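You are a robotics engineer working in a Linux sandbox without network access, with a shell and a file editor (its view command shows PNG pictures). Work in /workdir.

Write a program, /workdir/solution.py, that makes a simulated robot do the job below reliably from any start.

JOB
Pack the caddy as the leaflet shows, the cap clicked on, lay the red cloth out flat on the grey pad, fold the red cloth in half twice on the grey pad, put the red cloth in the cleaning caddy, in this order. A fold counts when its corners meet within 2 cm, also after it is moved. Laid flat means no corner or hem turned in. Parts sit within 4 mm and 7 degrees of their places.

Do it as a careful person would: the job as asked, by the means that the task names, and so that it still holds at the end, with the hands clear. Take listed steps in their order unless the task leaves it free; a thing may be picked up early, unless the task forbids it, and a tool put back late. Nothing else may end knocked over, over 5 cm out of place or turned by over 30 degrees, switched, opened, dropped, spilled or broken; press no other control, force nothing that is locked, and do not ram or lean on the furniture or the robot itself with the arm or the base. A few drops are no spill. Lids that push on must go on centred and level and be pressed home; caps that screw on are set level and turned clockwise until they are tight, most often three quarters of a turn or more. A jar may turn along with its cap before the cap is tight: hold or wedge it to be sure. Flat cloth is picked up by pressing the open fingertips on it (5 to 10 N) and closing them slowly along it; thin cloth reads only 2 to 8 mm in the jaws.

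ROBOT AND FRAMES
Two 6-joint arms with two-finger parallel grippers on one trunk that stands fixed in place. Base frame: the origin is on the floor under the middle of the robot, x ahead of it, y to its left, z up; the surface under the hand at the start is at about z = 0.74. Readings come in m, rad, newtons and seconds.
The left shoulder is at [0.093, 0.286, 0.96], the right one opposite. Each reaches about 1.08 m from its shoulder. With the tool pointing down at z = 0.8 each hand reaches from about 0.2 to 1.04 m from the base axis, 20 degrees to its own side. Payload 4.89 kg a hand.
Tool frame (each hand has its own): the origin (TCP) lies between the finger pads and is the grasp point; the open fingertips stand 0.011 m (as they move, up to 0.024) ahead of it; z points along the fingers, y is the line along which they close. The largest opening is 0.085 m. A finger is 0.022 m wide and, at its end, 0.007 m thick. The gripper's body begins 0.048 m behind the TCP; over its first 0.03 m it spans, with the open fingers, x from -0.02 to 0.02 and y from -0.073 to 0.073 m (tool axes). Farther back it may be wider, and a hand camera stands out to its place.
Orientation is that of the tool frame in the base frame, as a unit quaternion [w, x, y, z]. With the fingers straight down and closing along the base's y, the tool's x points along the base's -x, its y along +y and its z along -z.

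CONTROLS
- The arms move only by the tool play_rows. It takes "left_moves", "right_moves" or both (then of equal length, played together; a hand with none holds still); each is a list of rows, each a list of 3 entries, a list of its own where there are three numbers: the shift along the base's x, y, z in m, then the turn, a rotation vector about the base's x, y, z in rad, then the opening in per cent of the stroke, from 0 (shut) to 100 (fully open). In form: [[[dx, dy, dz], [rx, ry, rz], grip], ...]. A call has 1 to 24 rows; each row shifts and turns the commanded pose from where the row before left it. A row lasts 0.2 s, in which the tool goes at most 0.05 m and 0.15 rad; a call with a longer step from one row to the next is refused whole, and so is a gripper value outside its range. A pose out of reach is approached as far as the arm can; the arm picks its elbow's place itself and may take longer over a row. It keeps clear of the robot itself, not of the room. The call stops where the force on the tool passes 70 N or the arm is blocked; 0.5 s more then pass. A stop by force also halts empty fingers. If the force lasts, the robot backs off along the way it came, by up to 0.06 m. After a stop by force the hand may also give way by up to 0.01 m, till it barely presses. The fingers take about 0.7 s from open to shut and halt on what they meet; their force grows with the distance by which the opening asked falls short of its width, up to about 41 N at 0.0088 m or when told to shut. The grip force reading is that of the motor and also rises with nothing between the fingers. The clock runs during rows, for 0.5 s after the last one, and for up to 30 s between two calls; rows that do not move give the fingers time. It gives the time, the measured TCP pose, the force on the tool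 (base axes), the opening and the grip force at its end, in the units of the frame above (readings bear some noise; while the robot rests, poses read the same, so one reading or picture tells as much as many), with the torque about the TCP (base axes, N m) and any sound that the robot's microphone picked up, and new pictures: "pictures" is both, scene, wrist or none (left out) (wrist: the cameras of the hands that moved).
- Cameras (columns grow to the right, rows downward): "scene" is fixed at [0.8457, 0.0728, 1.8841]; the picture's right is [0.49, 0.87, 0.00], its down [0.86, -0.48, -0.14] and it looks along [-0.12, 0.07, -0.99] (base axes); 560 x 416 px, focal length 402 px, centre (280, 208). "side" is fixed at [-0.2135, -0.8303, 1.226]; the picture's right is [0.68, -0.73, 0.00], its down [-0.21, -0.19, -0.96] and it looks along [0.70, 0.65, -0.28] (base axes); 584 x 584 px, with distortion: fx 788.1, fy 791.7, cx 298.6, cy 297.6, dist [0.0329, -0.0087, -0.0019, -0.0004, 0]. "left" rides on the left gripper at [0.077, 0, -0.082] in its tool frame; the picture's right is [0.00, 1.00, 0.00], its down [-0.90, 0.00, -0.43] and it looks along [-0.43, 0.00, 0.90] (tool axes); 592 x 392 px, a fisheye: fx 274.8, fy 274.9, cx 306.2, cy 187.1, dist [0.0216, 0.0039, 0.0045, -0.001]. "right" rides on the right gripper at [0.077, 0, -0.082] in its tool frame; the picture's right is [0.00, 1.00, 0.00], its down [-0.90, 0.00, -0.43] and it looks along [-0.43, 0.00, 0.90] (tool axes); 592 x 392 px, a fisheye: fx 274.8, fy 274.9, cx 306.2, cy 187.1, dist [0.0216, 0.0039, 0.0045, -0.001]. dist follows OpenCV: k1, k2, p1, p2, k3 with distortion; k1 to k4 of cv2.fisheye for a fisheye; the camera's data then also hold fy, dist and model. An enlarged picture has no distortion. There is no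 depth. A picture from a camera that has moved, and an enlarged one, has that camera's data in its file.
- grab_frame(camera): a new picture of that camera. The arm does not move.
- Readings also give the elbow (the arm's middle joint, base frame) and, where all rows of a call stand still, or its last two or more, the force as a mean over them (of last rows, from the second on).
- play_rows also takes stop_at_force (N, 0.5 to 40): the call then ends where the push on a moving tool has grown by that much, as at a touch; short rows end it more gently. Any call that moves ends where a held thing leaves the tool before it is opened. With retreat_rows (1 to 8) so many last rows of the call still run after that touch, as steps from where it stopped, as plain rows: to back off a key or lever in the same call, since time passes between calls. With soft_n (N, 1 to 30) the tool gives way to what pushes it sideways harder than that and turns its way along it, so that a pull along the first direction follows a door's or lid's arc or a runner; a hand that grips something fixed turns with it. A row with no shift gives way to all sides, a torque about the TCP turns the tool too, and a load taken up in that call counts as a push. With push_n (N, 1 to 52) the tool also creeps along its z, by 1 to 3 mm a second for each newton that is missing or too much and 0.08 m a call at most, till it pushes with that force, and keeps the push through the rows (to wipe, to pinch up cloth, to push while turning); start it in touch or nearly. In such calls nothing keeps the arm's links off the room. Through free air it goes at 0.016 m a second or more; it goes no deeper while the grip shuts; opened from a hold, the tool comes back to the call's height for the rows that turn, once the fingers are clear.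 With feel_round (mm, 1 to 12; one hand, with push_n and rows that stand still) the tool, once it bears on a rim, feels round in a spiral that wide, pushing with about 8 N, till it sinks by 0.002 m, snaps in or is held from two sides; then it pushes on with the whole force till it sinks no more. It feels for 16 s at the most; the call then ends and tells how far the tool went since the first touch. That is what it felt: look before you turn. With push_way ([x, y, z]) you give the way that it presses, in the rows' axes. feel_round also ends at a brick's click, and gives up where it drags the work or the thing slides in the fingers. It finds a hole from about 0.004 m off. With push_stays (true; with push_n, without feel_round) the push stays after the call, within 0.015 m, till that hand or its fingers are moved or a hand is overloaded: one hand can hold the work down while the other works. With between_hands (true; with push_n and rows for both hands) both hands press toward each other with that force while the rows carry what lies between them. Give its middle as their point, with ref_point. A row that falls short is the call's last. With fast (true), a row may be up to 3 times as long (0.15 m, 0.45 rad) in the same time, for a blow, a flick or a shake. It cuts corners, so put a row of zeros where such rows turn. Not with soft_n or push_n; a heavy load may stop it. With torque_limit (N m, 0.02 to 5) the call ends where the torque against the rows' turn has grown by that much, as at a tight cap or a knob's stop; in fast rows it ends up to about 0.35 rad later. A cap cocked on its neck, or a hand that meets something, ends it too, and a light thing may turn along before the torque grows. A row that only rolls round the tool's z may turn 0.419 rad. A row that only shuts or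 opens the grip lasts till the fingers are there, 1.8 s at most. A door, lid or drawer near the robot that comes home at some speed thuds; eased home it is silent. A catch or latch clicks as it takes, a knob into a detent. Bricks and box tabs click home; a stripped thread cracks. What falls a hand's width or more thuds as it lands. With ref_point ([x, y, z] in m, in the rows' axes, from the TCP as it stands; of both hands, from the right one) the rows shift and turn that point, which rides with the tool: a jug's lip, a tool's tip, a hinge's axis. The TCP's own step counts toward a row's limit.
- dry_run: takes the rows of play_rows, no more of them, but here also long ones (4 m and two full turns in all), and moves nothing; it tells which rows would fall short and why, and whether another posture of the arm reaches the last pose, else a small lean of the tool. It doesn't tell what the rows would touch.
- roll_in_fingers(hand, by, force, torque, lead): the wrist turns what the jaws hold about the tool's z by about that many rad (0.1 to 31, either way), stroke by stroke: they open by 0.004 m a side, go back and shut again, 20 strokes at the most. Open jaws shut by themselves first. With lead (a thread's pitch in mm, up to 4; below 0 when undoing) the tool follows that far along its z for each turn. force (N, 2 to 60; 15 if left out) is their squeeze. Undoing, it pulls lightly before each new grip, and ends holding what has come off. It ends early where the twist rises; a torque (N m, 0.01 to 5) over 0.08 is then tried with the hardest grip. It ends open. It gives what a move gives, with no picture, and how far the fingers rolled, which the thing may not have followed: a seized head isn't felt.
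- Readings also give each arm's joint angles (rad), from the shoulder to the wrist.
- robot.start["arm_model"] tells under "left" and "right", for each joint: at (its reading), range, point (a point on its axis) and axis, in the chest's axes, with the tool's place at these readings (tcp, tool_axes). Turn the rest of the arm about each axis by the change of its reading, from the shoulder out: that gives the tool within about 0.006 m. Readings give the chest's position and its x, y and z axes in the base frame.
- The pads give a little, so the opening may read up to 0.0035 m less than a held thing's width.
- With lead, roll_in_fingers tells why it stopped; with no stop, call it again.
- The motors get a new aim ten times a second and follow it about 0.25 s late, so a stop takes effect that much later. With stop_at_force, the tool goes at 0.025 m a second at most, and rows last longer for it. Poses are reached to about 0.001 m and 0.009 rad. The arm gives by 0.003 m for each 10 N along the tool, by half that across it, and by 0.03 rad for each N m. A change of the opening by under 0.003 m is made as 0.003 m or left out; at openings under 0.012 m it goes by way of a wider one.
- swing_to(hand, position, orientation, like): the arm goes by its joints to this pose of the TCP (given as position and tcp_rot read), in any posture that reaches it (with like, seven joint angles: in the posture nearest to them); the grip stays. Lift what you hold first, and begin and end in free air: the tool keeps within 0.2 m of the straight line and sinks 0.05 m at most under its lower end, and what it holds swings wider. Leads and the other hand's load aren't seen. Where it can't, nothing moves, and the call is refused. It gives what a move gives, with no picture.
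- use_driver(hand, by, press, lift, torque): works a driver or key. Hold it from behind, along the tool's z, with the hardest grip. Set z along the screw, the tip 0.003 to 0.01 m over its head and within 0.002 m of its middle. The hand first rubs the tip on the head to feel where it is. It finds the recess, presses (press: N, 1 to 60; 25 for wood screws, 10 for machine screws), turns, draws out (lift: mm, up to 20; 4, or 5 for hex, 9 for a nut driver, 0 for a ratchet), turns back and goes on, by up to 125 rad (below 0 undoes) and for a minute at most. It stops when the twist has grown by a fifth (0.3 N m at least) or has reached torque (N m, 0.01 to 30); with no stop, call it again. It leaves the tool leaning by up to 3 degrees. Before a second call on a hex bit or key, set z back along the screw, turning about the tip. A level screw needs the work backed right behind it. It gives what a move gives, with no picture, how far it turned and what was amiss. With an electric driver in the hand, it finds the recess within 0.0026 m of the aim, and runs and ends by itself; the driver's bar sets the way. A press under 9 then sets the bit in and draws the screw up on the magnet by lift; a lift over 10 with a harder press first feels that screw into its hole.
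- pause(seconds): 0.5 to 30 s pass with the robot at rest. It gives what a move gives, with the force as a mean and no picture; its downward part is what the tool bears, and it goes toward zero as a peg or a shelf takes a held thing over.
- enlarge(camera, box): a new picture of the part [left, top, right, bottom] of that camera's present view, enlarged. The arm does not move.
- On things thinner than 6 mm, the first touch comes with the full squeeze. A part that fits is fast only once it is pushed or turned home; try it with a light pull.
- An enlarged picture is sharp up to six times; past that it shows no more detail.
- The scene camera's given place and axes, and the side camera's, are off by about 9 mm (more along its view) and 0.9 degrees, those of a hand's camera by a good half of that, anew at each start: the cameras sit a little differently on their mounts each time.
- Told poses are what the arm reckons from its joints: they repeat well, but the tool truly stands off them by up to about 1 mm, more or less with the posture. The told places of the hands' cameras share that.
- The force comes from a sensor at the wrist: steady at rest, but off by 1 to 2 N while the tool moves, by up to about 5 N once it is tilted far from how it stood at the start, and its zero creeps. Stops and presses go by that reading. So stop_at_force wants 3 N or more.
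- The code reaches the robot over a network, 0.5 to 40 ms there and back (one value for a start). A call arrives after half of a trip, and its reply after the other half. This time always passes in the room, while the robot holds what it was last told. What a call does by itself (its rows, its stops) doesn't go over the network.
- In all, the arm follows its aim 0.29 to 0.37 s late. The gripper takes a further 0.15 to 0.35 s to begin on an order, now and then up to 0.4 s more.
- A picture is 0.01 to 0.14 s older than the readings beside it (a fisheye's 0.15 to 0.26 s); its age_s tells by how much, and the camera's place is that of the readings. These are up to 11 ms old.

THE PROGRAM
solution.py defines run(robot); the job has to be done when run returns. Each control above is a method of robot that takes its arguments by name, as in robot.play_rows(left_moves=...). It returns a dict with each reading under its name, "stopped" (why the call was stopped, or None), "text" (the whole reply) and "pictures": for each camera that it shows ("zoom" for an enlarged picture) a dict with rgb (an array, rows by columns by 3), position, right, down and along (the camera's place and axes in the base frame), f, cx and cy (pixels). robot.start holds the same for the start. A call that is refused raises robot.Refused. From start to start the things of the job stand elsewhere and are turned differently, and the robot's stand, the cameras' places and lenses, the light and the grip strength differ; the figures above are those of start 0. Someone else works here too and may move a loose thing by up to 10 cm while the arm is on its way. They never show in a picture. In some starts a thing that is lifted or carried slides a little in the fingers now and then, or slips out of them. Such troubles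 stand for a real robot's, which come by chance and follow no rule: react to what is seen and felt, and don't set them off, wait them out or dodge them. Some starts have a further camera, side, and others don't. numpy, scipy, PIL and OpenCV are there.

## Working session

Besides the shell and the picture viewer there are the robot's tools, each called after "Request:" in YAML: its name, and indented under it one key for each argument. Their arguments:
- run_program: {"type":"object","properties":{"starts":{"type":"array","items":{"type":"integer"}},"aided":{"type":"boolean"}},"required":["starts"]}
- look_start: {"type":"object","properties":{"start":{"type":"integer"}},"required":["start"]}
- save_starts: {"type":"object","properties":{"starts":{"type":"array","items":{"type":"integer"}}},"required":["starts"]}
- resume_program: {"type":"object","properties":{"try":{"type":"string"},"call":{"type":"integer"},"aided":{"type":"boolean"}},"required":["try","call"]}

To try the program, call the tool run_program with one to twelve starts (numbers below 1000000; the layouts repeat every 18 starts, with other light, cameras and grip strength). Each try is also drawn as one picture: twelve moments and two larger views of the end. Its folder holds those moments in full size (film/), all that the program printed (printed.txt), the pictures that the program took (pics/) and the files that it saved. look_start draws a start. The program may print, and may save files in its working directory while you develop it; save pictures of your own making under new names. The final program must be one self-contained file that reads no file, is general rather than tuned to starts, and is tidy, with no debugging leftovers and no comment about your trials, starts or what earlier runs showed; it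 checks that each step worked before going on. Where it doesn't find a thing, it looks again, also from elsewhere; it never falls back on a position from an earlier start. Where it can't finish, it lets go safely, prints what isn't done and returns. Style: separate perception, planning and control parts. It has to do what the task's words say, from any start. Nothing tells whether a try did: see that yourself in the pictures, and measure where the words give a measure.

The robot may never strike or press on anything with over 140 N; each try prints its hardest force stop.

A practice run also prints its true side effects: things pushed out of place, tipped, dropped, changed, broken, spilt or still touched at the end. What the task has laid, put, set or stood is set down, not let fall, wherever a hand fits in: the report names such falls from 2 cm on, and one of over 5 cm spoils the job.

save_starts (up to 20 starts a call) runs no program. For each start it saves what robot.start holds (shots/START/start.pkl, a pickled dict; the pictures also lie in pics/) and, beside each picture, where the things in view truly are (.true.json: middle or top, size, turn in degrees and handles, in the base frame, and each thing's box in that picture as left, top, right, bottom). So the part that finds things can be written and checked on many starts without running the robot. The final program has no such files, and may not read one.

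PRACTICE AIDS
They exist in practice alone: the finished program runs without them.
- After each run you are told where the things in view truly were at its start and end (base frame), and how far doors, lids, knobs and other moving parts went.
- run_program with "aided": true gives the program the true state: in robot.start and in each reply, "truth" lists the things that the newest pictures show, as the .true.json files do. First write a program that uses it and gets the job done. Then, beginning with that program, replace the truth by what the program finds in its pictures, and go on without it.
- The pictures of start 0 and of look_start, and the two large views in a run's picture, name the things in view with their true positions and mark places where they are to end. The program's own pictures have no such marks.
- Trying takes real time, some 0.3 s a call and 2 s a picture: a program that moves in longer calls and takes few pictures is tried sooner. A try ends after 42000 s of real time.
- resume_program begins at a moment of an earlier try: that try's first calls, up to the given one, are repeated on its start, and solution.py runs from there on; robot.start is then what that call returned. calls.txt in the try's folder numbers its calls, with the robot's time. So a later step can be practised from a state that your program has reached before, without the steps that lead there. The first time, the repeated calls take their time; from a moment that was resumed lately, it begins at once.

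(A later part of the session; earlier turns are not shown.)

```bash
cd /workdir/dev; wc -l src/*.py; cat src/80_fold.py
```

```text
    26 src/00_head.py
   114 src/10_geom.py
   189 src/20_camera.py
   137 src/25_edges.py
   181 src/30_fixtures.py
   257 src/35_parts.py
   182 src/40_cloth.py
   125 src/50_kin.py
   127 src/55_room.py
   173 src/57_grasps.py
   386 src/60_holds.py
   143 src/70_ctl.py
   269 src/72_survey.py
   217 src/75_pack.py
   265 src/80_fold.py
    66 src/90_job.py
  2857 total
# ======================================================================================
# Control: spreading, folding and stowing the cloth
# ======================================================================================

PINCH_FORCE = 7.0
# Least openings of the shut jaws with one layer of cloth pinched up between them, and with two.
ONE_LAYER, TWO_LAYERS = 0.0017, 0.0031


class Pincher:
    """Takes hold of cloth, carries it and lets it go."""

    def __init__(self, rig, room):
        self.rig, self.room = rig, room
        self.planner = ClothPlanner(rig.arms, room)

    def holding(self, hand):
        return self.rig.asked[hand] == 0.0 and 0.0012 < self.rig.gap(hand) < 0.03

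    def follow(self, steps, gaps=None, **options):
        """Takes the hands through a list of holds; returns the last."""
        path = self.planner.path(steps, 0.0 if gaps is None else gaps)
        self.rig.move(path, None if gaps is None else dict.fromkeys(path, gaps), **options)
        return steps[-1]

    def carry(self, steps, **options):
        """The same with the cloth in the fingers."""
        holds = self.follow(steps, **options)
        if not all(map(self.holding, holds)):
            raise Trouble("the cloth has slipped from the fingers")
        return holds

    def press(self, hand, force):
        """Lowers the hand from just over the cloth till it pushes on it."""
        rig = self.rig
        idle = rig.force(hand)[2]
        for _ in range(3):
            rig.grip({hand: rig.asked[hand]}, rows=6, push_n=force, push_way=[0, 0, -1])
            if rig.force(hand)[2] - idle > 0.65 * force:
                break
        log("  press", hand, balance(rig, hand))  #D

    def pinch(self, holds, least=ONE_LAYER):
        """Presses the open fingertips on the cloth, shuts them along it and lifts it a little."""
        rig, empty, lifted = self.rig, list(holds), {}
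        for hand in sorted(holds, key=lambda h: -holds[h].p[0]):
            rig.travel(hand, holds[hand].opened().pose(PINCH_GAP).raised(PINCH_HOVER), PINCH_GAP)
        for gap in PINCH_GAP + np.array([0.0, 0.006, 0.012]):
            for hand in empty:
                pose = holds[hand].opened().pose(gap)
                if gap > PINCH_GAP:
                    rig.move({hand: pose.raised(PINCH_HOVER)}, {hand: gap}, step=0.01)
                rig.move({hand: pose.raised(0.006)}, step=0.01, stop_at_force=5.0)
                self.press(hand, PINCH_FORCE)
            self.gather({hand: holds[hand] for hand in empty}, gap)
            lifted.update({h: holds[h].at(Hold.of(rig.pose(h)).p + 0.018 * UP) for h in empty})
            try:
                rig.move({h: lifted[h].pose() for h in empty}, step=0.005)
            except Stopped:
                rig.rest()
            pinched(rig, holds)  #D
            empty = [hand for hand in holds if rig.gap(hand) < least]
            if not empty:
                return lifted
        raise Trouble("the fingers did not catch the cloth")

    def gather(self, holds, gap):
        """Shuts the pressed fingers slowly, rubbing a little; they rise as they grow longer."""
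        rig, parts = self.rig, np.minimum(np.arange(1, 14) / 10, 1.0)
        gaps = np.where(gap * (1 - parts) > 0.012, gap * (1 - parts), 0.0)
        rise = finger_reach(0.0) - finger_reach(gap) - 0.0008
        rig.play({h: [rig.pose(h).shifted(t * (hold.draw * hold.line + rise * UP)
                                          + 0.0006 * (i % 2) * heading(hold.yaw)) for i, t in enumerate(parts)]
                  for h, hold in holds.items()}, dict.fromkeys(holds, gaps))

    def pinch_doubled(self, carry, lead):
        """One hand raises a ridge from the spine; the other takes that ridge by both of its layers."""
        rig, holds, second = self.rig, carry.start, other_hand(lead)
        way = inward(holds)[lead]
        nip = holds[second].shifted(P["tip"] * UP).pose()
        rig.travel(second, rig.arms[second].drawn_in(nip.shifted(0.05 * UP + 0.04 * way)), P["gap2"])
        self.pinch({lead: holds[lead]}, TWO_LAYERS)
        rig.move({lead: holds[lead].shifted(P["ridge"] * UP + 0.012 * way).pose()}, step=0.008)
        rig.move({second: [nip.raised(0.04), nip]}, step=0.01)
        tipshot(rig, [second], "open", 0, 0.14)  #D
        rig.grip({second: 0.0})
        pinched(rig, holds)  #D
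        level = self.follow([shifted(carry.level(), P["ridge"] * UP)], step=0.008)
        pinched(rig, holds)  #D
        if min(map(rig.gap, holds)) < TWO_LAYERS - 0.0003:
            raise Trouble("the fingers did not catch both layers")
        return level

    def unpinch(self, holds, widest=PINCH_GAP):
        """Opens the fingers on the cloth as they were shut, which smooths the pinch out, and lifts them."""
        for gap in np.arange(widest, 0.013, -0.008):
            opened = {h: hold.toward(hold.opened(), gap / PINCH_GAP) for h, hold in holds.items()}
            if self.planner.allows(opened, gap):
                break
        self.follow([holds] + course(holds, opened, 7), np.maximum(gap * np.minimum(np.arange(2, 10) / 7, 1.0), 0.012))
        self.withdraw(opened)

    def withdraw(self, holds):
        """Lifts the empty hands; the robot may take the end of their push for a loss, and stop."""
        gap = max(self.rig.asked[hand] for hand in holds)
        try:
            self.follow([shifted(holds, PINCH_HOVER * UP)], [gap])
        except Stopped:
            self.follow([shifted(holds, PINCH_HOVER * UP)], [gap])

    def free_hands(self):
        """Frees the hands after trouble; cloth that hangs from one of them is laid on the pad."""
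        rig, pad = self.rig, self.room.pad
        holder = next((hand for hand in HANDS if self.holding(hand)
                       and rig.pose(hand).p[2] > pad.p[2] + 0.07), None)
        for hand in HANDS:
            if hand != holder and not rig.parked(hand):
                rig.grip({hand: max(rig.gap(hand), 0.03)})
                rig.move({hand: rig.arms[hand].drawn_in(rig.pose(hand).raised(0.05))})
                rig.park(hand)
        if holder:
            try:
                self.follow(self.planner.trailing({holder: Hold.of(rig.pose(holder))}))
            finally:
                self.unpinch({holder: Hold.of(rig.pose(holder))})


class Folder(Pincher):
    """Lays the cloth flat, folds it and stows it, and looks at it after each step."""

    def __init__(self, rig, room, survey):
        super().__init__(rig, room)
        self.survey = survey

    def inspect(self):
        sheet = self.survey.cloth()
        self.planner = ClothPlanner(self.rig.arms, self.room)
        inspected(self, sheet)  #D
        return sheet

    def lay_flat(self):
        """Lifts the cloth and lays it down again till it lies flat on the pad; returns its Quad."""
        pad, shunned, best, stalls = self.room.pad, None, 0.0, 0
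        for _ in range(16):
            sheet = self.inspect()
            quad = Quad(sheet) if sheet.share > 0.9 else None
            try:
                if quad and not quad.flaw([]):
                    if np.abs(pad.inverse().apply(quad.corners)[:, :2]).max() < Pad.SIDE / 2 - 0.002:
                        return quad
                    self.slide(quad, int(np.argmax(np.array(quad.outs) @ (pad.p - quad.middle))))
                    continue
                stalls = stalls + 1 if sheet.share < best + 0.03 else 0
                best = max(best, sheet.share)
                grabs = opening_grabs(sheet, quad, shunned)
                first = (stalls if not quad else 0 if stalls % 2 == 0 else (stalls + 1) // 2 % 4) % max(len(grabs), 1)
                grab = next(filter(self.open_out, grabs[first:] + grabs[:first]), None)
                if grab is None:
                    raise Trouble("the hands cannot reach the cloth")
                if len(grab.places) == 1:
                    shunned, best = pad.apply([-0.06, 0.27, 0.0]), 0.0
            except Trouble as trouble:
                log("TROUBLE", trouble)  #D
                self.free_hands()
        raise Trouble("the cloth does not lie flat")

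    def open_out(self, grab):
        """Lifts the cloth by a grab and lays it down again; tells whether the hands could reach it."""
        alone = len(grab.places) == 1
        carry = self.planner.hauling(grab) if alone else self.planner.spreading(grab)
        if carry:
            planned(self, carry)  #D
            holds = self.pinch(carry.start)
            if alone:
                self.unpinch(self.carry(self.planner.trailing(holds)))
            else:
                self.lay_out(grab, carry, self.stretch(carry, holds))
        return carry is not None

    def stretch(self, carry, holds):
        """Takes the pinched cloth aloft and draws it taut; returns how far apart the hands then are."""
        rig = self.rig
        span = min(np.linalg.norm(holds["left"].p - holds["right"].p) - 0.002, 0.26)
        holds = self.carry(course(holds, carry.aloft(spanned(carry.end, span)), 20, 0.5))
        if not 0.22 < span < 0.25:
            rig.rest()
            apart = course(holds, spanned(holds, 0.42), int((0.42 - span) / 0.005))
            self.carry([holds] + list(itertools.takewhile(self.planner.allows, apart)), stop_at_force=3.0)
            span = np.linalg.norm(Hold.of(rig.pose("left")).p - Hold.of(rig.pose("right")).p) - 0.003
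        hung(rig, span)  #D
        return span

    def lay_out(self, grab, carry, span):
        """Trails the hanging cloth over the pad and lets it go, if it is long enough past the table's edge."""
        end = shifted(spanned(carry.end, span), max(span / 2 - 0.15, 0.0) * self.room.pad.R[:, 1])
        hang = 0.252 + min(grab.unseen / 3, 0.06)
        high, touching, trailing = carry.aloft(end), carry.aloft(end, hang), carry.hanging(end, 0.2, hang - 0.035)
        low = self.carry(course(high, touching, 4) + course(touching, trailing, 7)
                         + course(trailing, shifted(end, 0.012 * UP), 13))
        middle = self.survey.cloth_middle() if grab.drape else None
        log("  extent", middle is not None and round((middle_of(low) - middle) @ carry.way, 3))  #D
        if middle is not None and (middle_of(low) - middle) @ carry.way > 0.105:
            self.unpinch(self.carry(course(low, self.planner.beyond_brink(end, 0.035), 7)))
            self.slide(Quad(self.inspect()), 0)
        else:
            self.unpinch(self.carry(course(low, end, 2)))

    def slide(self, quad, edge):
        """Draws the cloth by this edge to the pad's middle, under the shut fingertips."""
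        rig, steps = self.rig, self.planner.sliding(quad, edge)
        for hand, pose in self.planner.poses(shifted(steps[0], PINCH_HOVER * UP)).items():
            rig.travel(hand, pose, 0.0)
        self.follow(course(shifted(steps[0], PINCH_HOVER * UP), shifted(steps[0], 0.005 * UP), 3))
        for hand in HANDS:
            self.press(hand, 4.0)
        depth = {h: (Hold.of(rig.pose(h)).p[2] - steps[0][h].p[2]) * UP for h in HANDS}
        steps = [{h: hold.shifted(depth[h]) for h, hold in holds.items()} for holds in steps]
        self.withdraw(self.follow(steps + steps[-1:]))

    def fold(self, quad, spine=None):
        """Folds the cloth in half, across the spine of an earlier fold; returns its Quad and its new spine."""
        carry = self.planner.folding(quad, spine)
        if carry is None:
            raise Trouble("the hands cannot reach the cloth's middle line")
        planned(self, carry)  #D
        if spine is None:
            holds = self.pinch(carry.start)
        else:
            holds = self.pinch_doubled(carry, max(HANDS, key=lambda h: carry.start[h].p @ quad.outs[spine]))
        steps = self.planner.doubling(carry, holds)
        for n, tag in ((22, "up"), (14, "comb")): self.carry(steps[:n]); shot(self.rig, tag, middle_of(steps[n - 1]) - 0.05 * UP); steps = steps[n:]  #D
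        holds = self.carry(steps)
        shot(self.rig, "down", middle_of(holds) - 0.05 * carry.way)  #D
        self.rig.grip(dict.fromkeys(holds, 0.022))
        ahead, rise = P["rel1" if spine is None else "rel2"]
        past = shifted(holds, ahead * carry.way + rise * UP)
        self.withdraw(self.follow(course(holds, past, 6), [0.022] * 6))
        edge = round(bearing(carry.way) / (math.pi / 2)) % 4
        quad = Quad(self.inspect())
        flaw = quad.flaw([edge] if spine is None else [0, 1])
        log("FOLD", 1 + (spine is not None), flaw, corner_spread(self.rig)); checkpoint(self.rig, "fold%d" % (1 + (spine is not None)))  #D
        if quad.sheet.share < (0.55 if spine is None else 0.3): return quad, edge  #D
        if flaw:
            raise Trouble("the fold is not neat: " + flaw)
        return quad, edge

    def stow(self, quad, spine):
        """Lays the folded cloth in the caddy's tray."""
        carry = self.planner.stowing(quad, spine)
        if carry is None:
            raise Trouble("the hand cannot take the folded cloth to the tray")
        planned(self, carry)  #D
        holds = self.carry(self.planner.ferrying(carry, self.pinch(carry.start, TWO_LAYERS)))
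        shot(self.rig, "ferry", self.rig.pose("right").p - 0.08 * UP)  #D
        hanging = Box(Pose(holds["right"].p - 0.08 * UP), (0.2, 0.2, 0.18), is_round=True)
        carry.end = shifted(carry.end, self.survey.track_caddy(hanging))
        self.planner = ClothPlanner(self.rig.arms, self.room)
        holds = self.carry(self.planner.bedding(carry, holds))
        shot(self.rig, "down", self.room.caddy.apply(Caddy.TRAY_MIDDLE))  #D
        self.unpinch(holds, 0.024 if carry.way[0] > 0.5 else PINCH_GAP)
        sheet = self.inspect()
        shot(self.rig, "stowed", self.room.caddy.apply(Caddy.TRAY_MIDDLE))  #D
        log("STOWED", corner_spread(self.rig))  #D
        if np.abs(self.room.caddy.inverse().apply(sheet.outline) - Caddy.TRAY_MIDDLE)[:, :2].max() > 0.12:
            raise Trouble("the cloth does not lie inside the tray")
```

```bash
cd /workdir/dev; cat src/60_holds.py
```

```text
# ======================================================================================
# Planning: pinches of the cloth, and the ways along which it is carried
# ======================================================================================

SIDES = {"left": 1.0, "right": -1.0}
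PINCH_GAP, PINCH_HOVER = 0.042, 0.04
P = dict(deep=0.025, tip=0.016, gap2=0.06, ridge=0.07, slope=0.42, comb=1, rel1=(0.045, -0.003), rel2=(0.04, 0.012), stow="x", ends=0)  #D


class Hold:
    """Where a hand's shut fingertips are, the hand's yaw, and its tilt as a rotation vector.

    draw is how far the hand goes along its closing line while the jaws shut on the cloth.
    """

    def __init__(self, point, yaw, tilt=(0.0, 0.0, 0.0), draw=0.0):
        self.p, self.yaw, self.tilt, self.draw = np.array(point, float), yaw, np.array(tilt, float), draw

    @classmethod
    def of(cls, pose):
        axis = np.cross(-UP, pose.R[:, 2])
        tilt = unit(axis) * math.atan2(np.linalg.norm(axis), -pose.R[2, 2])
        hold = cls(pose.p, bearing(-(turn(-tilt) @ pose.R)[:, 0]), tilt)
        return hold.shifted(pose.p - hold.pose().p)

    @property
    def line(self):
        return heading(self.yaw + math.pi / 2)

    def at(self, point):
        return Hold(point, self.yaw, self.tilt, self.draw)

    def shifted(self, shift):
        return self.at(self.p + shift)

    def tilted(self, tilt):
        return Hold(self.p, self.yaw, self.tilt + tilt, self.draw)

    def opened(self):
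        return self.shifted(-self.draw * self.line)

    def toward(self, other, part):
        return Hold(self.p + part * (other.p - self.p), self.yaw + part * (other.yaw - self.yaw),
                    self.tilt + part * (other.tilt - self.tilt), other.draw)

    def pose(self, gap=0.0):
        """The tool's pose, with the lowest edge of its fingertips at the hold's height."""
        R = turn(self.tilt) @ tool_axes(self.yaw)
        dip = 0.009 * abs(R[2, 0]) + (gap / 2 + 0.003) * abs(R[2, 1])
        return Pose(self.p - finger_reach(gap) * R[:, 2] + dip * UP, R)


def shifted(holds, shift):
    return {hand: hold.shifted(shift) for hand, hold in holds.items()}


def middle_of(holds):
    return np.mean([hold.p for hold in holds.values()], axis=0)


def inward(holds):
    """For each hand the level direction toward the other; none for a hand that works alone."""
    return {hand: unit(at_height(middle_of(holds) - hold.p, 0.0)) for hand, hold in holds.items()}


def spanned(holds, span):
    """Two holds, this far apart about their middle."""
    return {h: holds[h].at(middle_of(holds) - span / 2 * way) for h, way in inward(holds).items()}


def course(start, end, count, rise=1.0):
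    """Holds from start to end, two hands as if joined by a rod; a rise over 1 changes height late."""
    first, last = middle_of(start), middle_of(end)

    def hold(hand, t):
        a, b = (start[hand].p - first)[:2], (end[hand].p - last)[:2]
        arm = (1 - t) * np.linalg.norm(a) + t * np.linalg.norm(b)
        point = first + t * (last - first) + arm * heading(bearing(a) + t * wrap(bearing(b) - bearing(a)))
        return start[hand].toward(end[hand], t).at(at_height(point, start[hand].toward(end[hand], t ** rise).p[2]))

    return [{hand: hold(hand, t) for hand in start} for t in np.arange(1, count + 1) / count]


class Pinch:
    """Where the open fingers are set, the heading along which they close, and the price of a lean.

    The hand keeps the tilt lean all the way; it has the tilt slope only while it takes hold.
    """

    def __init__(self, point, line, cost=0.0, upright=3.0, lean=np.zeros(3), slope=np.zeros(3)):
        self.p, self.line, self.cost, self.upright, self.lean, self.slope = point, line, cost, upright, lean, slope


class Grab:
    """One or two places by which to lift the cloth, each with the pinches that would do there.

    The cloth lies toward body from them; unseen is how much of the held hem may lie beyond them unseen.
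    A pinch leaves a pleat, which falls open if it is let go over the table's edge: that is to drape.
    """

    def __init__(self, places, body=None, unseen=0.0, drape=False):
        self.places, self.body, self.unseen, self.drape = places, body, unseen, drape


def hem_grab(sheet, hem):
    """Holds near the ends of a hem, best with the fingers closing across it."""
    places = []
    for along, end in ((0.03, 1.0), (hem.length - 0.03, -1.0)):
        point, out = hem.at(along)
        places.append([Pinch(point - inset * out, bearing(out) + end * skew, cost)
                       for inset, skew, cost in ((0.029, 0.0, 0.0), (0.029, math.pi / 4, 3.0),
                                                 (0.032, -math.pi / 4, 4.0), (0.016, math.pi / 2, 5.0))])
    return Grab(places, np.cross(UP, unit(places[1][0].p - places[0][0].p)),
                max(CLOTH_SIDE - hem.length, 0.0), hem.length > 0.22 and sheet.share > 0.45)


def tip_grab(sheet, tips):
    """Holds just inside tips of the outline, with both fingers on the cloth; None if there is no room."""
    middle, places = sheet.outline.mean(0), []
    for tip in tips:
        inside = unit(np.mean([p for p in sheet.outline if np.linalg.norm(p - tip) < 0.06], axis=0) - tip)
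        pinches = [Pinch(tip + inset * inside, bearing(inside) + skew, 40 * inset)
                   for inset in (0.03, 0.04, 0.055) for skew in np.array([0, 2, 1, -1]) * math.pi / 4]
        places.append([pinch for pinch in pinches if sheet.depth(
            pinch.p + np.outer([0.025, 0.0, -0.025], heading(pinch.line))).min() > 0.002][:5])
    body = np.cross(UP, unit(tips[-1] - tips[0]))
    return Grab(places, body * math.copysign(1.0, body @ (middle - tips[0]))) if all(places) else None


def opening_grabs(sheet, quad, shunned):
    """Ways to lift the cloth so that it opens: by a hem, else by its two ends, else by one corner.

    Of cloth that is all but flat, and so has a quad, the hems at its bluntest corners come first.
    """
    hems = sheet.hems()
    if quad:
        hems.sort(key=lambda hem: -np.square(quad.blunt) @ (cdist(quad.corners, hem.line).min(1) < 0.09))
    long = [hem for hem in hems if hem.merit > 0.08 and hem.length > 0.16]
    short = [hem_grab(sheet, hem) for hem in hems if hem not in long and hem.merit > 0.055 and hem.length > 0.12]
    ends = [tip_grab(sheet, sheet.ends())] if sheet.share < 0.7 else []
    grabs = [hem_grab(sheet, hem) for hem in long] + (ends + short if P["ends"] else short + ends)
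    return list(filter(None, grabs + [tip_grab(sheet, [tip]) for tip in sheet.tips(shunned)[:2]]))


class Carry:
    """A plan for the cloth: the holds at which it is pinched and let go, and the way it is laid."""

    def __init__(self, cost, start, end, way):
        self.cost, self.start, self.end, self.way = cost, start, end, way

    def hanging(self, holds, back, height):
        """Upright holds this far short of the given ones, and this much higher."""
        return {h: hold.shifted(height * UP - back * self.way).tilted(-hold.tilt) for h, hold in holds.items()}

    def aloft(self, holds, height=0.335):
        """The holds from which the whole hanging cloth is laid."""
        return self.hanging(holds, 0.31, height)

    def level(self):
        """The holds at the start, tilted only as they are at the end."""
        return {h: Hold(hold.p, hold.yaw, self.end[h].tilt @ turn(UP * (self.end[h].yaw - hold.yaw)), hold.draw)
                for h, hold in self.start.items()}

    def leaning(self, holds, angle):
        """The holds with the wrists ahead of the fingertips by this angle."""
        return {h: hold.tilted(angle * np.cross(UP, self.way)) for h, hold in holds.items()}


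class ClothPlanner:
    """Finds postures in which the hands hold the cloth, clear of the room and of each other."""

    def __init__(self, arms, room):
        self.arms, self.room = arms, room
        self.boxes = Boxes(room.boxes(cloth=False))

    def options(self, hand, hold, level, upright):
        """(cost, hold, balls) for each lean that the hand can take; level keeps both fingertips down."""
        arm, options = self.arms[hand], []
        axes = [(0.0, hold.line)] + ([] if level else [(1.5, heading(hold.yaw))])
        for (cost, axis), lean in itertools.product(axes, np.arange(-0.72, 0.73, 0.09)):
            leaning = hold.tilted(lean * axis)
            shut, wide = leaning.pose(), leaning.opened().pose(PINCH_GAP)
            if arm.reaches(shut, 0.012) and arm.reaches(wide.raised(PINCH_HOVER), 0.008):
                free = self.boxes.gap(arm.balls(wide, PINCH_GAP))
                if free > 0.004:
                    options.append((cost + upright * lean ** 2 + 40 * max(0.015 - free, 0.0), leaning,
                                    arm.balls(shut, 0.02)))
        return sorted(options, key=lambda option: option[0])

    @staticmethod
    def together(options):
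        """The cheapest of the hands' options that leave room for each other: its cost and holds."""
        for choice in sorted(itertools.product(*options.values()), key=lambda c: sum(o[0] for o in c)):
            if len(choice) == 1 or ball_gap(choice[0][2], choice[1][2]) > 0.012:
                return sum(o[0] for o in choice), {h: o[1] for h, o in zip(options, choice)}
        return np.inf, None

    def carries(self, pinches, motion, way, cost=0.0):
        """The cheapest ways to pinch the cloth and to let it go after a motion, which is a Pose."""
        swing, choices = bearing(motion.R[:, 0]), {}
        steady = (inward({hand: options[0] for hand, options in pinches.items()}) if len(pinches) > 1
                  else dict.fromkeys(pinches, -way @ motion.R))
        for hand in pinches:
            arm, choices[hand] = self.arms[hand], []
            for pinch, side in itertools.product(pinches[hand], (1, -1)):
                start = Hold(pinch.p, pinch.line + side * math.pi / 2, pinch.lean + pinch.slope)
                start.draw = PINCH_GAP / 2 * start.line @ steady[hand]
                start.p += start.draw * start.line
                end = Hold(motion.apply(start.p), start.yaw + swing, motion.R @ pinch.lean, start.draw)
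                roll = arm.roll(start.pose()) - swing + wrap(arm.outward(end.p) - arm.outward(start.p))
                if abs(roll) < arm.roll_limit - 0.3:
                    first, last = (self.options(hand, hold, hold is start, pinch.upright) for hold in (start, end))
                    if first and last:
                        choices[hand].append((pinch.cost + first[0][0] + last[0][0], pinch.cost, first, last))
        carries = []
        for choice in sorted(itertools.product(*choices.values()), key=lambda c: sum(o[0] for o in c)):
            if len(carries) > 2 and sum(o[0] for o in choice) > min(c.cost for c in carries) - cost:
                break
            a, start = self.together({h: o[2] for h, o in zip(choices, choice)})
            b, end = self.together({h: o[3] for h, o in zip(choices, choice)}) if start else (a, None)
            if end:
                carries.append(Carry(cost + a + b + sum(o[1] for o in choice), start, end, way))
        return carries

    def feasible(self, carries, steps):
        """The cheapest carry for which the hands can follow the holds that steps(carry) gives."""
        return next((carry for carry in sorted(carries, key=lambda c: c.cost)[:12]
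                     if all(map(self.allows, steps(carry)))), None)

    def allows(self, holds, gap=0.0):
        try:
            return bool(self.poses(holds, gap))
        except Trouble:
            return False

    def spreading(self, grab):
        """How to lift the cloth by a grab and lay it toward the robot, with the same face up if possible."""
        pad, points = self.room.pad, np.array([place[0].p for place in grab.places])
        goal = pad.apply([-0.13 - min(grab.unseen / 4, 0.025), 0.005 + min(grab.unseen / 2, 0.055), 0.002])
        way = -pad.R[:, 0]
        for body in (grab.body, -grab.body):
            swing = wrap(bearing(-way) - bearing(body))
            if abs(swing) < 2.0:
                R = turn(UP * swing)
                order = 1 if (R @ (points[0] - points[1])) @ pad.R[:, 1] > 0 else -1
                carry = self.feasible(
                    self.carries(dict(zip(HANDS, grab.places[::order])), Pose(goal - R @ points.mean(0), R), way),
                    lambda c: course(c.start, c.aloft(c.end), 10, 0.5) + course(c.aloft(c.end), c.end, 6)
                    + [self.beyond_brink(c.end, 0.035)])
                if carry:
                    carry.flip = body is not grab.body  #D
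                    return carry
        return None

    def beyond_brink(self, holds, distance):
        """The holds, shifted toward the robot till they are this far past the table's edge."""
        pad = self.room.pad
        return shifted(holds, -(pad.inverse().apply(middle_of(holds))[0] + self.room.brink + distance) * pad.R[:, 0])

    def sliding(self, quad, edge):
        """The holds by which the shut fingertips draw the cloth, by this edge, to the pad's middle."""
        out, sheet = quad.outs[edge], quad.sheet
        now = Pose(at_height(quad.midpoint(edge), self.room.pad.p[2]), turn(UP * bearing(out)))
        breadth = now.inverse().apply(sheet.outline)[:, 1]
        goal = self.room.pad @ Pose(np.zeros(3), turn(UP * edge * math.pi / 2))
        motion = goal @ Pose([CLOTH_SIDE / 2, -(breadth.min() + breadth.max()) / 2, 0.0]) @ now.inverse()
        points = []
        for side in (1, -1):
            line = now.apply([[-0.022 - run, side * (quad.lengths[edge] / 2 - 0.035 - run / 2), 0.0]
                              for run in np.arange(0.0, 0.1, 0.005)])
            points.append(line[np.argmax(sheet.depth(line) > 0.016)])
        points.sort(key=lambda point: -point[1] - 0.3 * point[0])
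        for order, yaw in itertools.product((1, -1), (0.0, 0.6, -0.6, 1.5)):
            start = {h: Hold(point, SIDES[h] * yaw) for h, point in zip(HANDS, points[::order])}
            end = {h: Hold(motion.apply(hold.p), hold.yaw + bearing(motion.R[:, 0])) for h, hold in start.items()}
            steps = [start] + course(start, end, 14)
            if all(map(self.allows, steps)):
                return steps
        raise Trouble("the hands have no room to slide the cloth")

    def hauling(self, grab):
        """How one hand lifts the cloth by a grab and trails it over the pad."""
        carries, pinches = [], grab.places[0]
        for hand, cost in (("left", 0.0), ("right", 1.0)):
            carries += self.carries({hand: pinches}, Pose(np.zeros(3)), np.zeros(3), cost)
        return self.feasible(carries, lambda c: self.trailing(c.start))

    def trailing(self, holds):
        """The holds by which one hand takes the cloth aloft and lays it across the pad."""
        pad, (hand, hold), arms = self.room.pad, next(iter(holds.items())), self.arms
        last = pad.apply([-0.06, 0.27 if hand == "left" else 0.2, 0.006])
        first = pad.apply([0.05, -0.08, 0.42])
        high, end = ({hand: Hold(point, hold.yaw + arms[hand].outward(point) - arms[hand].outward(hold.p))}
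                     for point in (first, last))
        up = {hand: hold.shifted(0.2 * UP).tilted(-hold.tilt)}
        return course(holds, up, 7) + course(up, high, 12, 0.6) + course(high, high, 2) + course(high, end, 22)

    def folding(self, quad, spine):
        """How to lift the cloth by its middle line, across an earlier fold's spine, and lay it doubled."""
        pad, carries = self.room.pad, []
        comb = spine is not None or P["comb"]
        way = pad.R[:, 0] if comb else -pad.R[:, 1]
        goal = pad.apply([np.clip(0.8 - pad.p[0], -0.012, 0.02), 0.012, 0.006] if comb else [0.0, -0.045, 0.006])
        for edge in range(4) if spine is None else ((spine + 1) % 4, (spine + 3) % 4):
            sides = [(edge - 1) % 4, (edge + 1) % 4]
            ends = np.array([quad.midpoint(side) for side in sides])
            middle, out, pinches = ends.mean(0), np.cross(unit(ends[1] - ends[0]), UP), []
            for end, side in zip(ends, sides):
                away = unit(end - middle)
                inset, lean, slope = ((0.017, 0.0, 0.0) if spine is None else (0.012, 0.14, 0.0) if side == spine
                                      else (P["deep"], 0.14, P["slope"]))
                pinches.append([Pinch(end - inset * away, bearing(out), 0.0, 3.0 if spine is None else 15.0,
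                                      lean * np.cross(UP, away), slope * np.cross(UP, away))])
            swing = wrap(bearing(way) - bearing(out))
            if abs(swing) < 2.0:
                R = turn(UP * swing)
                for order in (1, -1):
                    carries += self.carries(dict(zip(HANDS, pinches[::order])), Pose(goal - R @ middle, R), way, abs(swing))
        return self.feasible(carries, lambda c: self.doubling(c, c.level())
                             + [shifted(c.leaning(c.end, 0.5), 0.05 * way)])

    def doubling(self, carry, holds):
        """The holds by which the pinched middle line rises, goes back and draws its flaps over the table's edge."""
        up, end = shifted(carry.level(), 0.165 * UP), carry.leaning(carry.end, 0.5)
        if carry.way[0] < 0.5:
            back = shifted(carry.end, 0.16 * UP - 0.36 * carry.way)
            low, mid = shifted(back, -0.022 * UP), shifted(back, -0.06 * UP + 0.18 * carry.way)
            return course(holds, up, 8) + course(up, back, 14) + course(back, low, 3) + course(low, mid, 12) + course(mid, end, 14, 1.2)
        back = shifted(self.beyond_brink(carry.end, 0.06), 0.16 * UP)
        low = shifted(back, -0.125 * UP)
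        over = carry.leaning(shifted(low, 0.14 * carry.way - 0.012 * UP), 0.5)
        return (course(holds, up, 8) + course(up, back, 14) + course(back, low, 7)
                + course(low, over, 10) + course(over, end, 9))

    def stowing(self, quad, spine):
        """How to lift the folded cloth by the edge that is its spine and lay it in the tray."""
        caddy, out, carries = self.room.caddy, quad.outs[spine], []
        pinch = Pinch(quad.midpoint(spine) - 0.012 * out, bearing(out), slope=0.08 * np.cross(UP, out))
        for cost, way, goal in ((P["stow"] != "x", [1.0, 0.0, 0.0], [0.008, 0.0, 0.014]),
                                (P["stow"] == "x", [0.0, -1.0, 0.0], [-0.031, -0.05, 0.014])):
            R = turn(UP * (bearing(caddy.R @ way) - bearing(out)))
            carries += self.carries({"right": [pinch]}, Pose(caddy.apply(goal) - R @ pinch.p, R), caddy.R @ way, 10 * cost)
        return self.feasible(carries, lambda c: self.ferrying(c, c.start) + self.bedding(c, self.ferrying(c, c.start)[-1]))

    def before_tray(self, carry):
        """The holds at which the folded cloth hangs against the outside of the caddy's wall."""
        if carry.way[0] > 0.5:
            return shifted(self.beyond_brink(carry.hanging(carry.end, 0.0, 0.0), 0.05), 0.055 * UP)
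        return carry.hanging(carry.end, 0.207, 0.125)

    def ferrying(self, carry, holds):
        """The holds by which the folded cloth rises and goes over to the caddy."""
        up = shifted(holds, 0.155 * UP)
        over = {h: hold.at(at_height(hold.p, up[h].p[2] + 0.015)) for h, hold in self.before_tray(carry).items()}
        return course(holds, up, 9) + course(up, over, 15)

    def bedding(self, carry, holds):
        """The holds by which the hanging folded cloth is drawn over the caddy's wall into the tray."""
        low = self.before_tray(carry)
        inside = carry.hanging(carry.end, 0.09, 0.05 if carry.way[0] > 0.5 else 0.07)
        end = carry.end if carry.way[0] > 0.5 else carry.leaning(carry.end, 0.25)
        return course(holds, low, 7) + course(low, inside, 11) + course(inside, end, 9)

    def poses(self, holds, gap=0.0):
        """Poses for these holds, leaning as little more as reach and room demand."""
        for apart in np.arange(0.0, 0.7, 0.06):
            poses = {}
            for (hand, hold), way in zip(holds.items(), inward(holds).values()):
                arm = self.arms[hand]
                outward = np.cross(heading(arm.outward(hold.p)), UP)
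                leaning = (hold.tilted(apart * np.cross(UP, -way) + lean * outward).pose(gap)
                           for lean in np.arange(0.0, 1.2, 0.03))
                poses[hand] = next((pose for pose in leaning if arm.reaches(pose, 0.005)), None)
                if poses[hand] is None:
                    raise Trouble("the %s hand does not reach where the cloth has to go" % hand)
            balls = [self.arms[h].balls(pose, gap) for h, pose in poses.items()]
            if min(map(self.boxes.gap, balls)) < 0.002:
                break
            if len(balls) == 1 or ball_gap(*balls) > 0.008:
                return poses
        raise Trouble("the hands have no room to carry the cloth")

    def path(self, steps, gaps=0.0):
        """For each hand, the poses for a list of holds."""
        poses = [self.poses(holds, gap) for holds, gap in zip(steps, np.broadcast_to(gaps, len(steps)))]
        return {hand: [step[hand] for step in poses] for hand in poses[0]}
```

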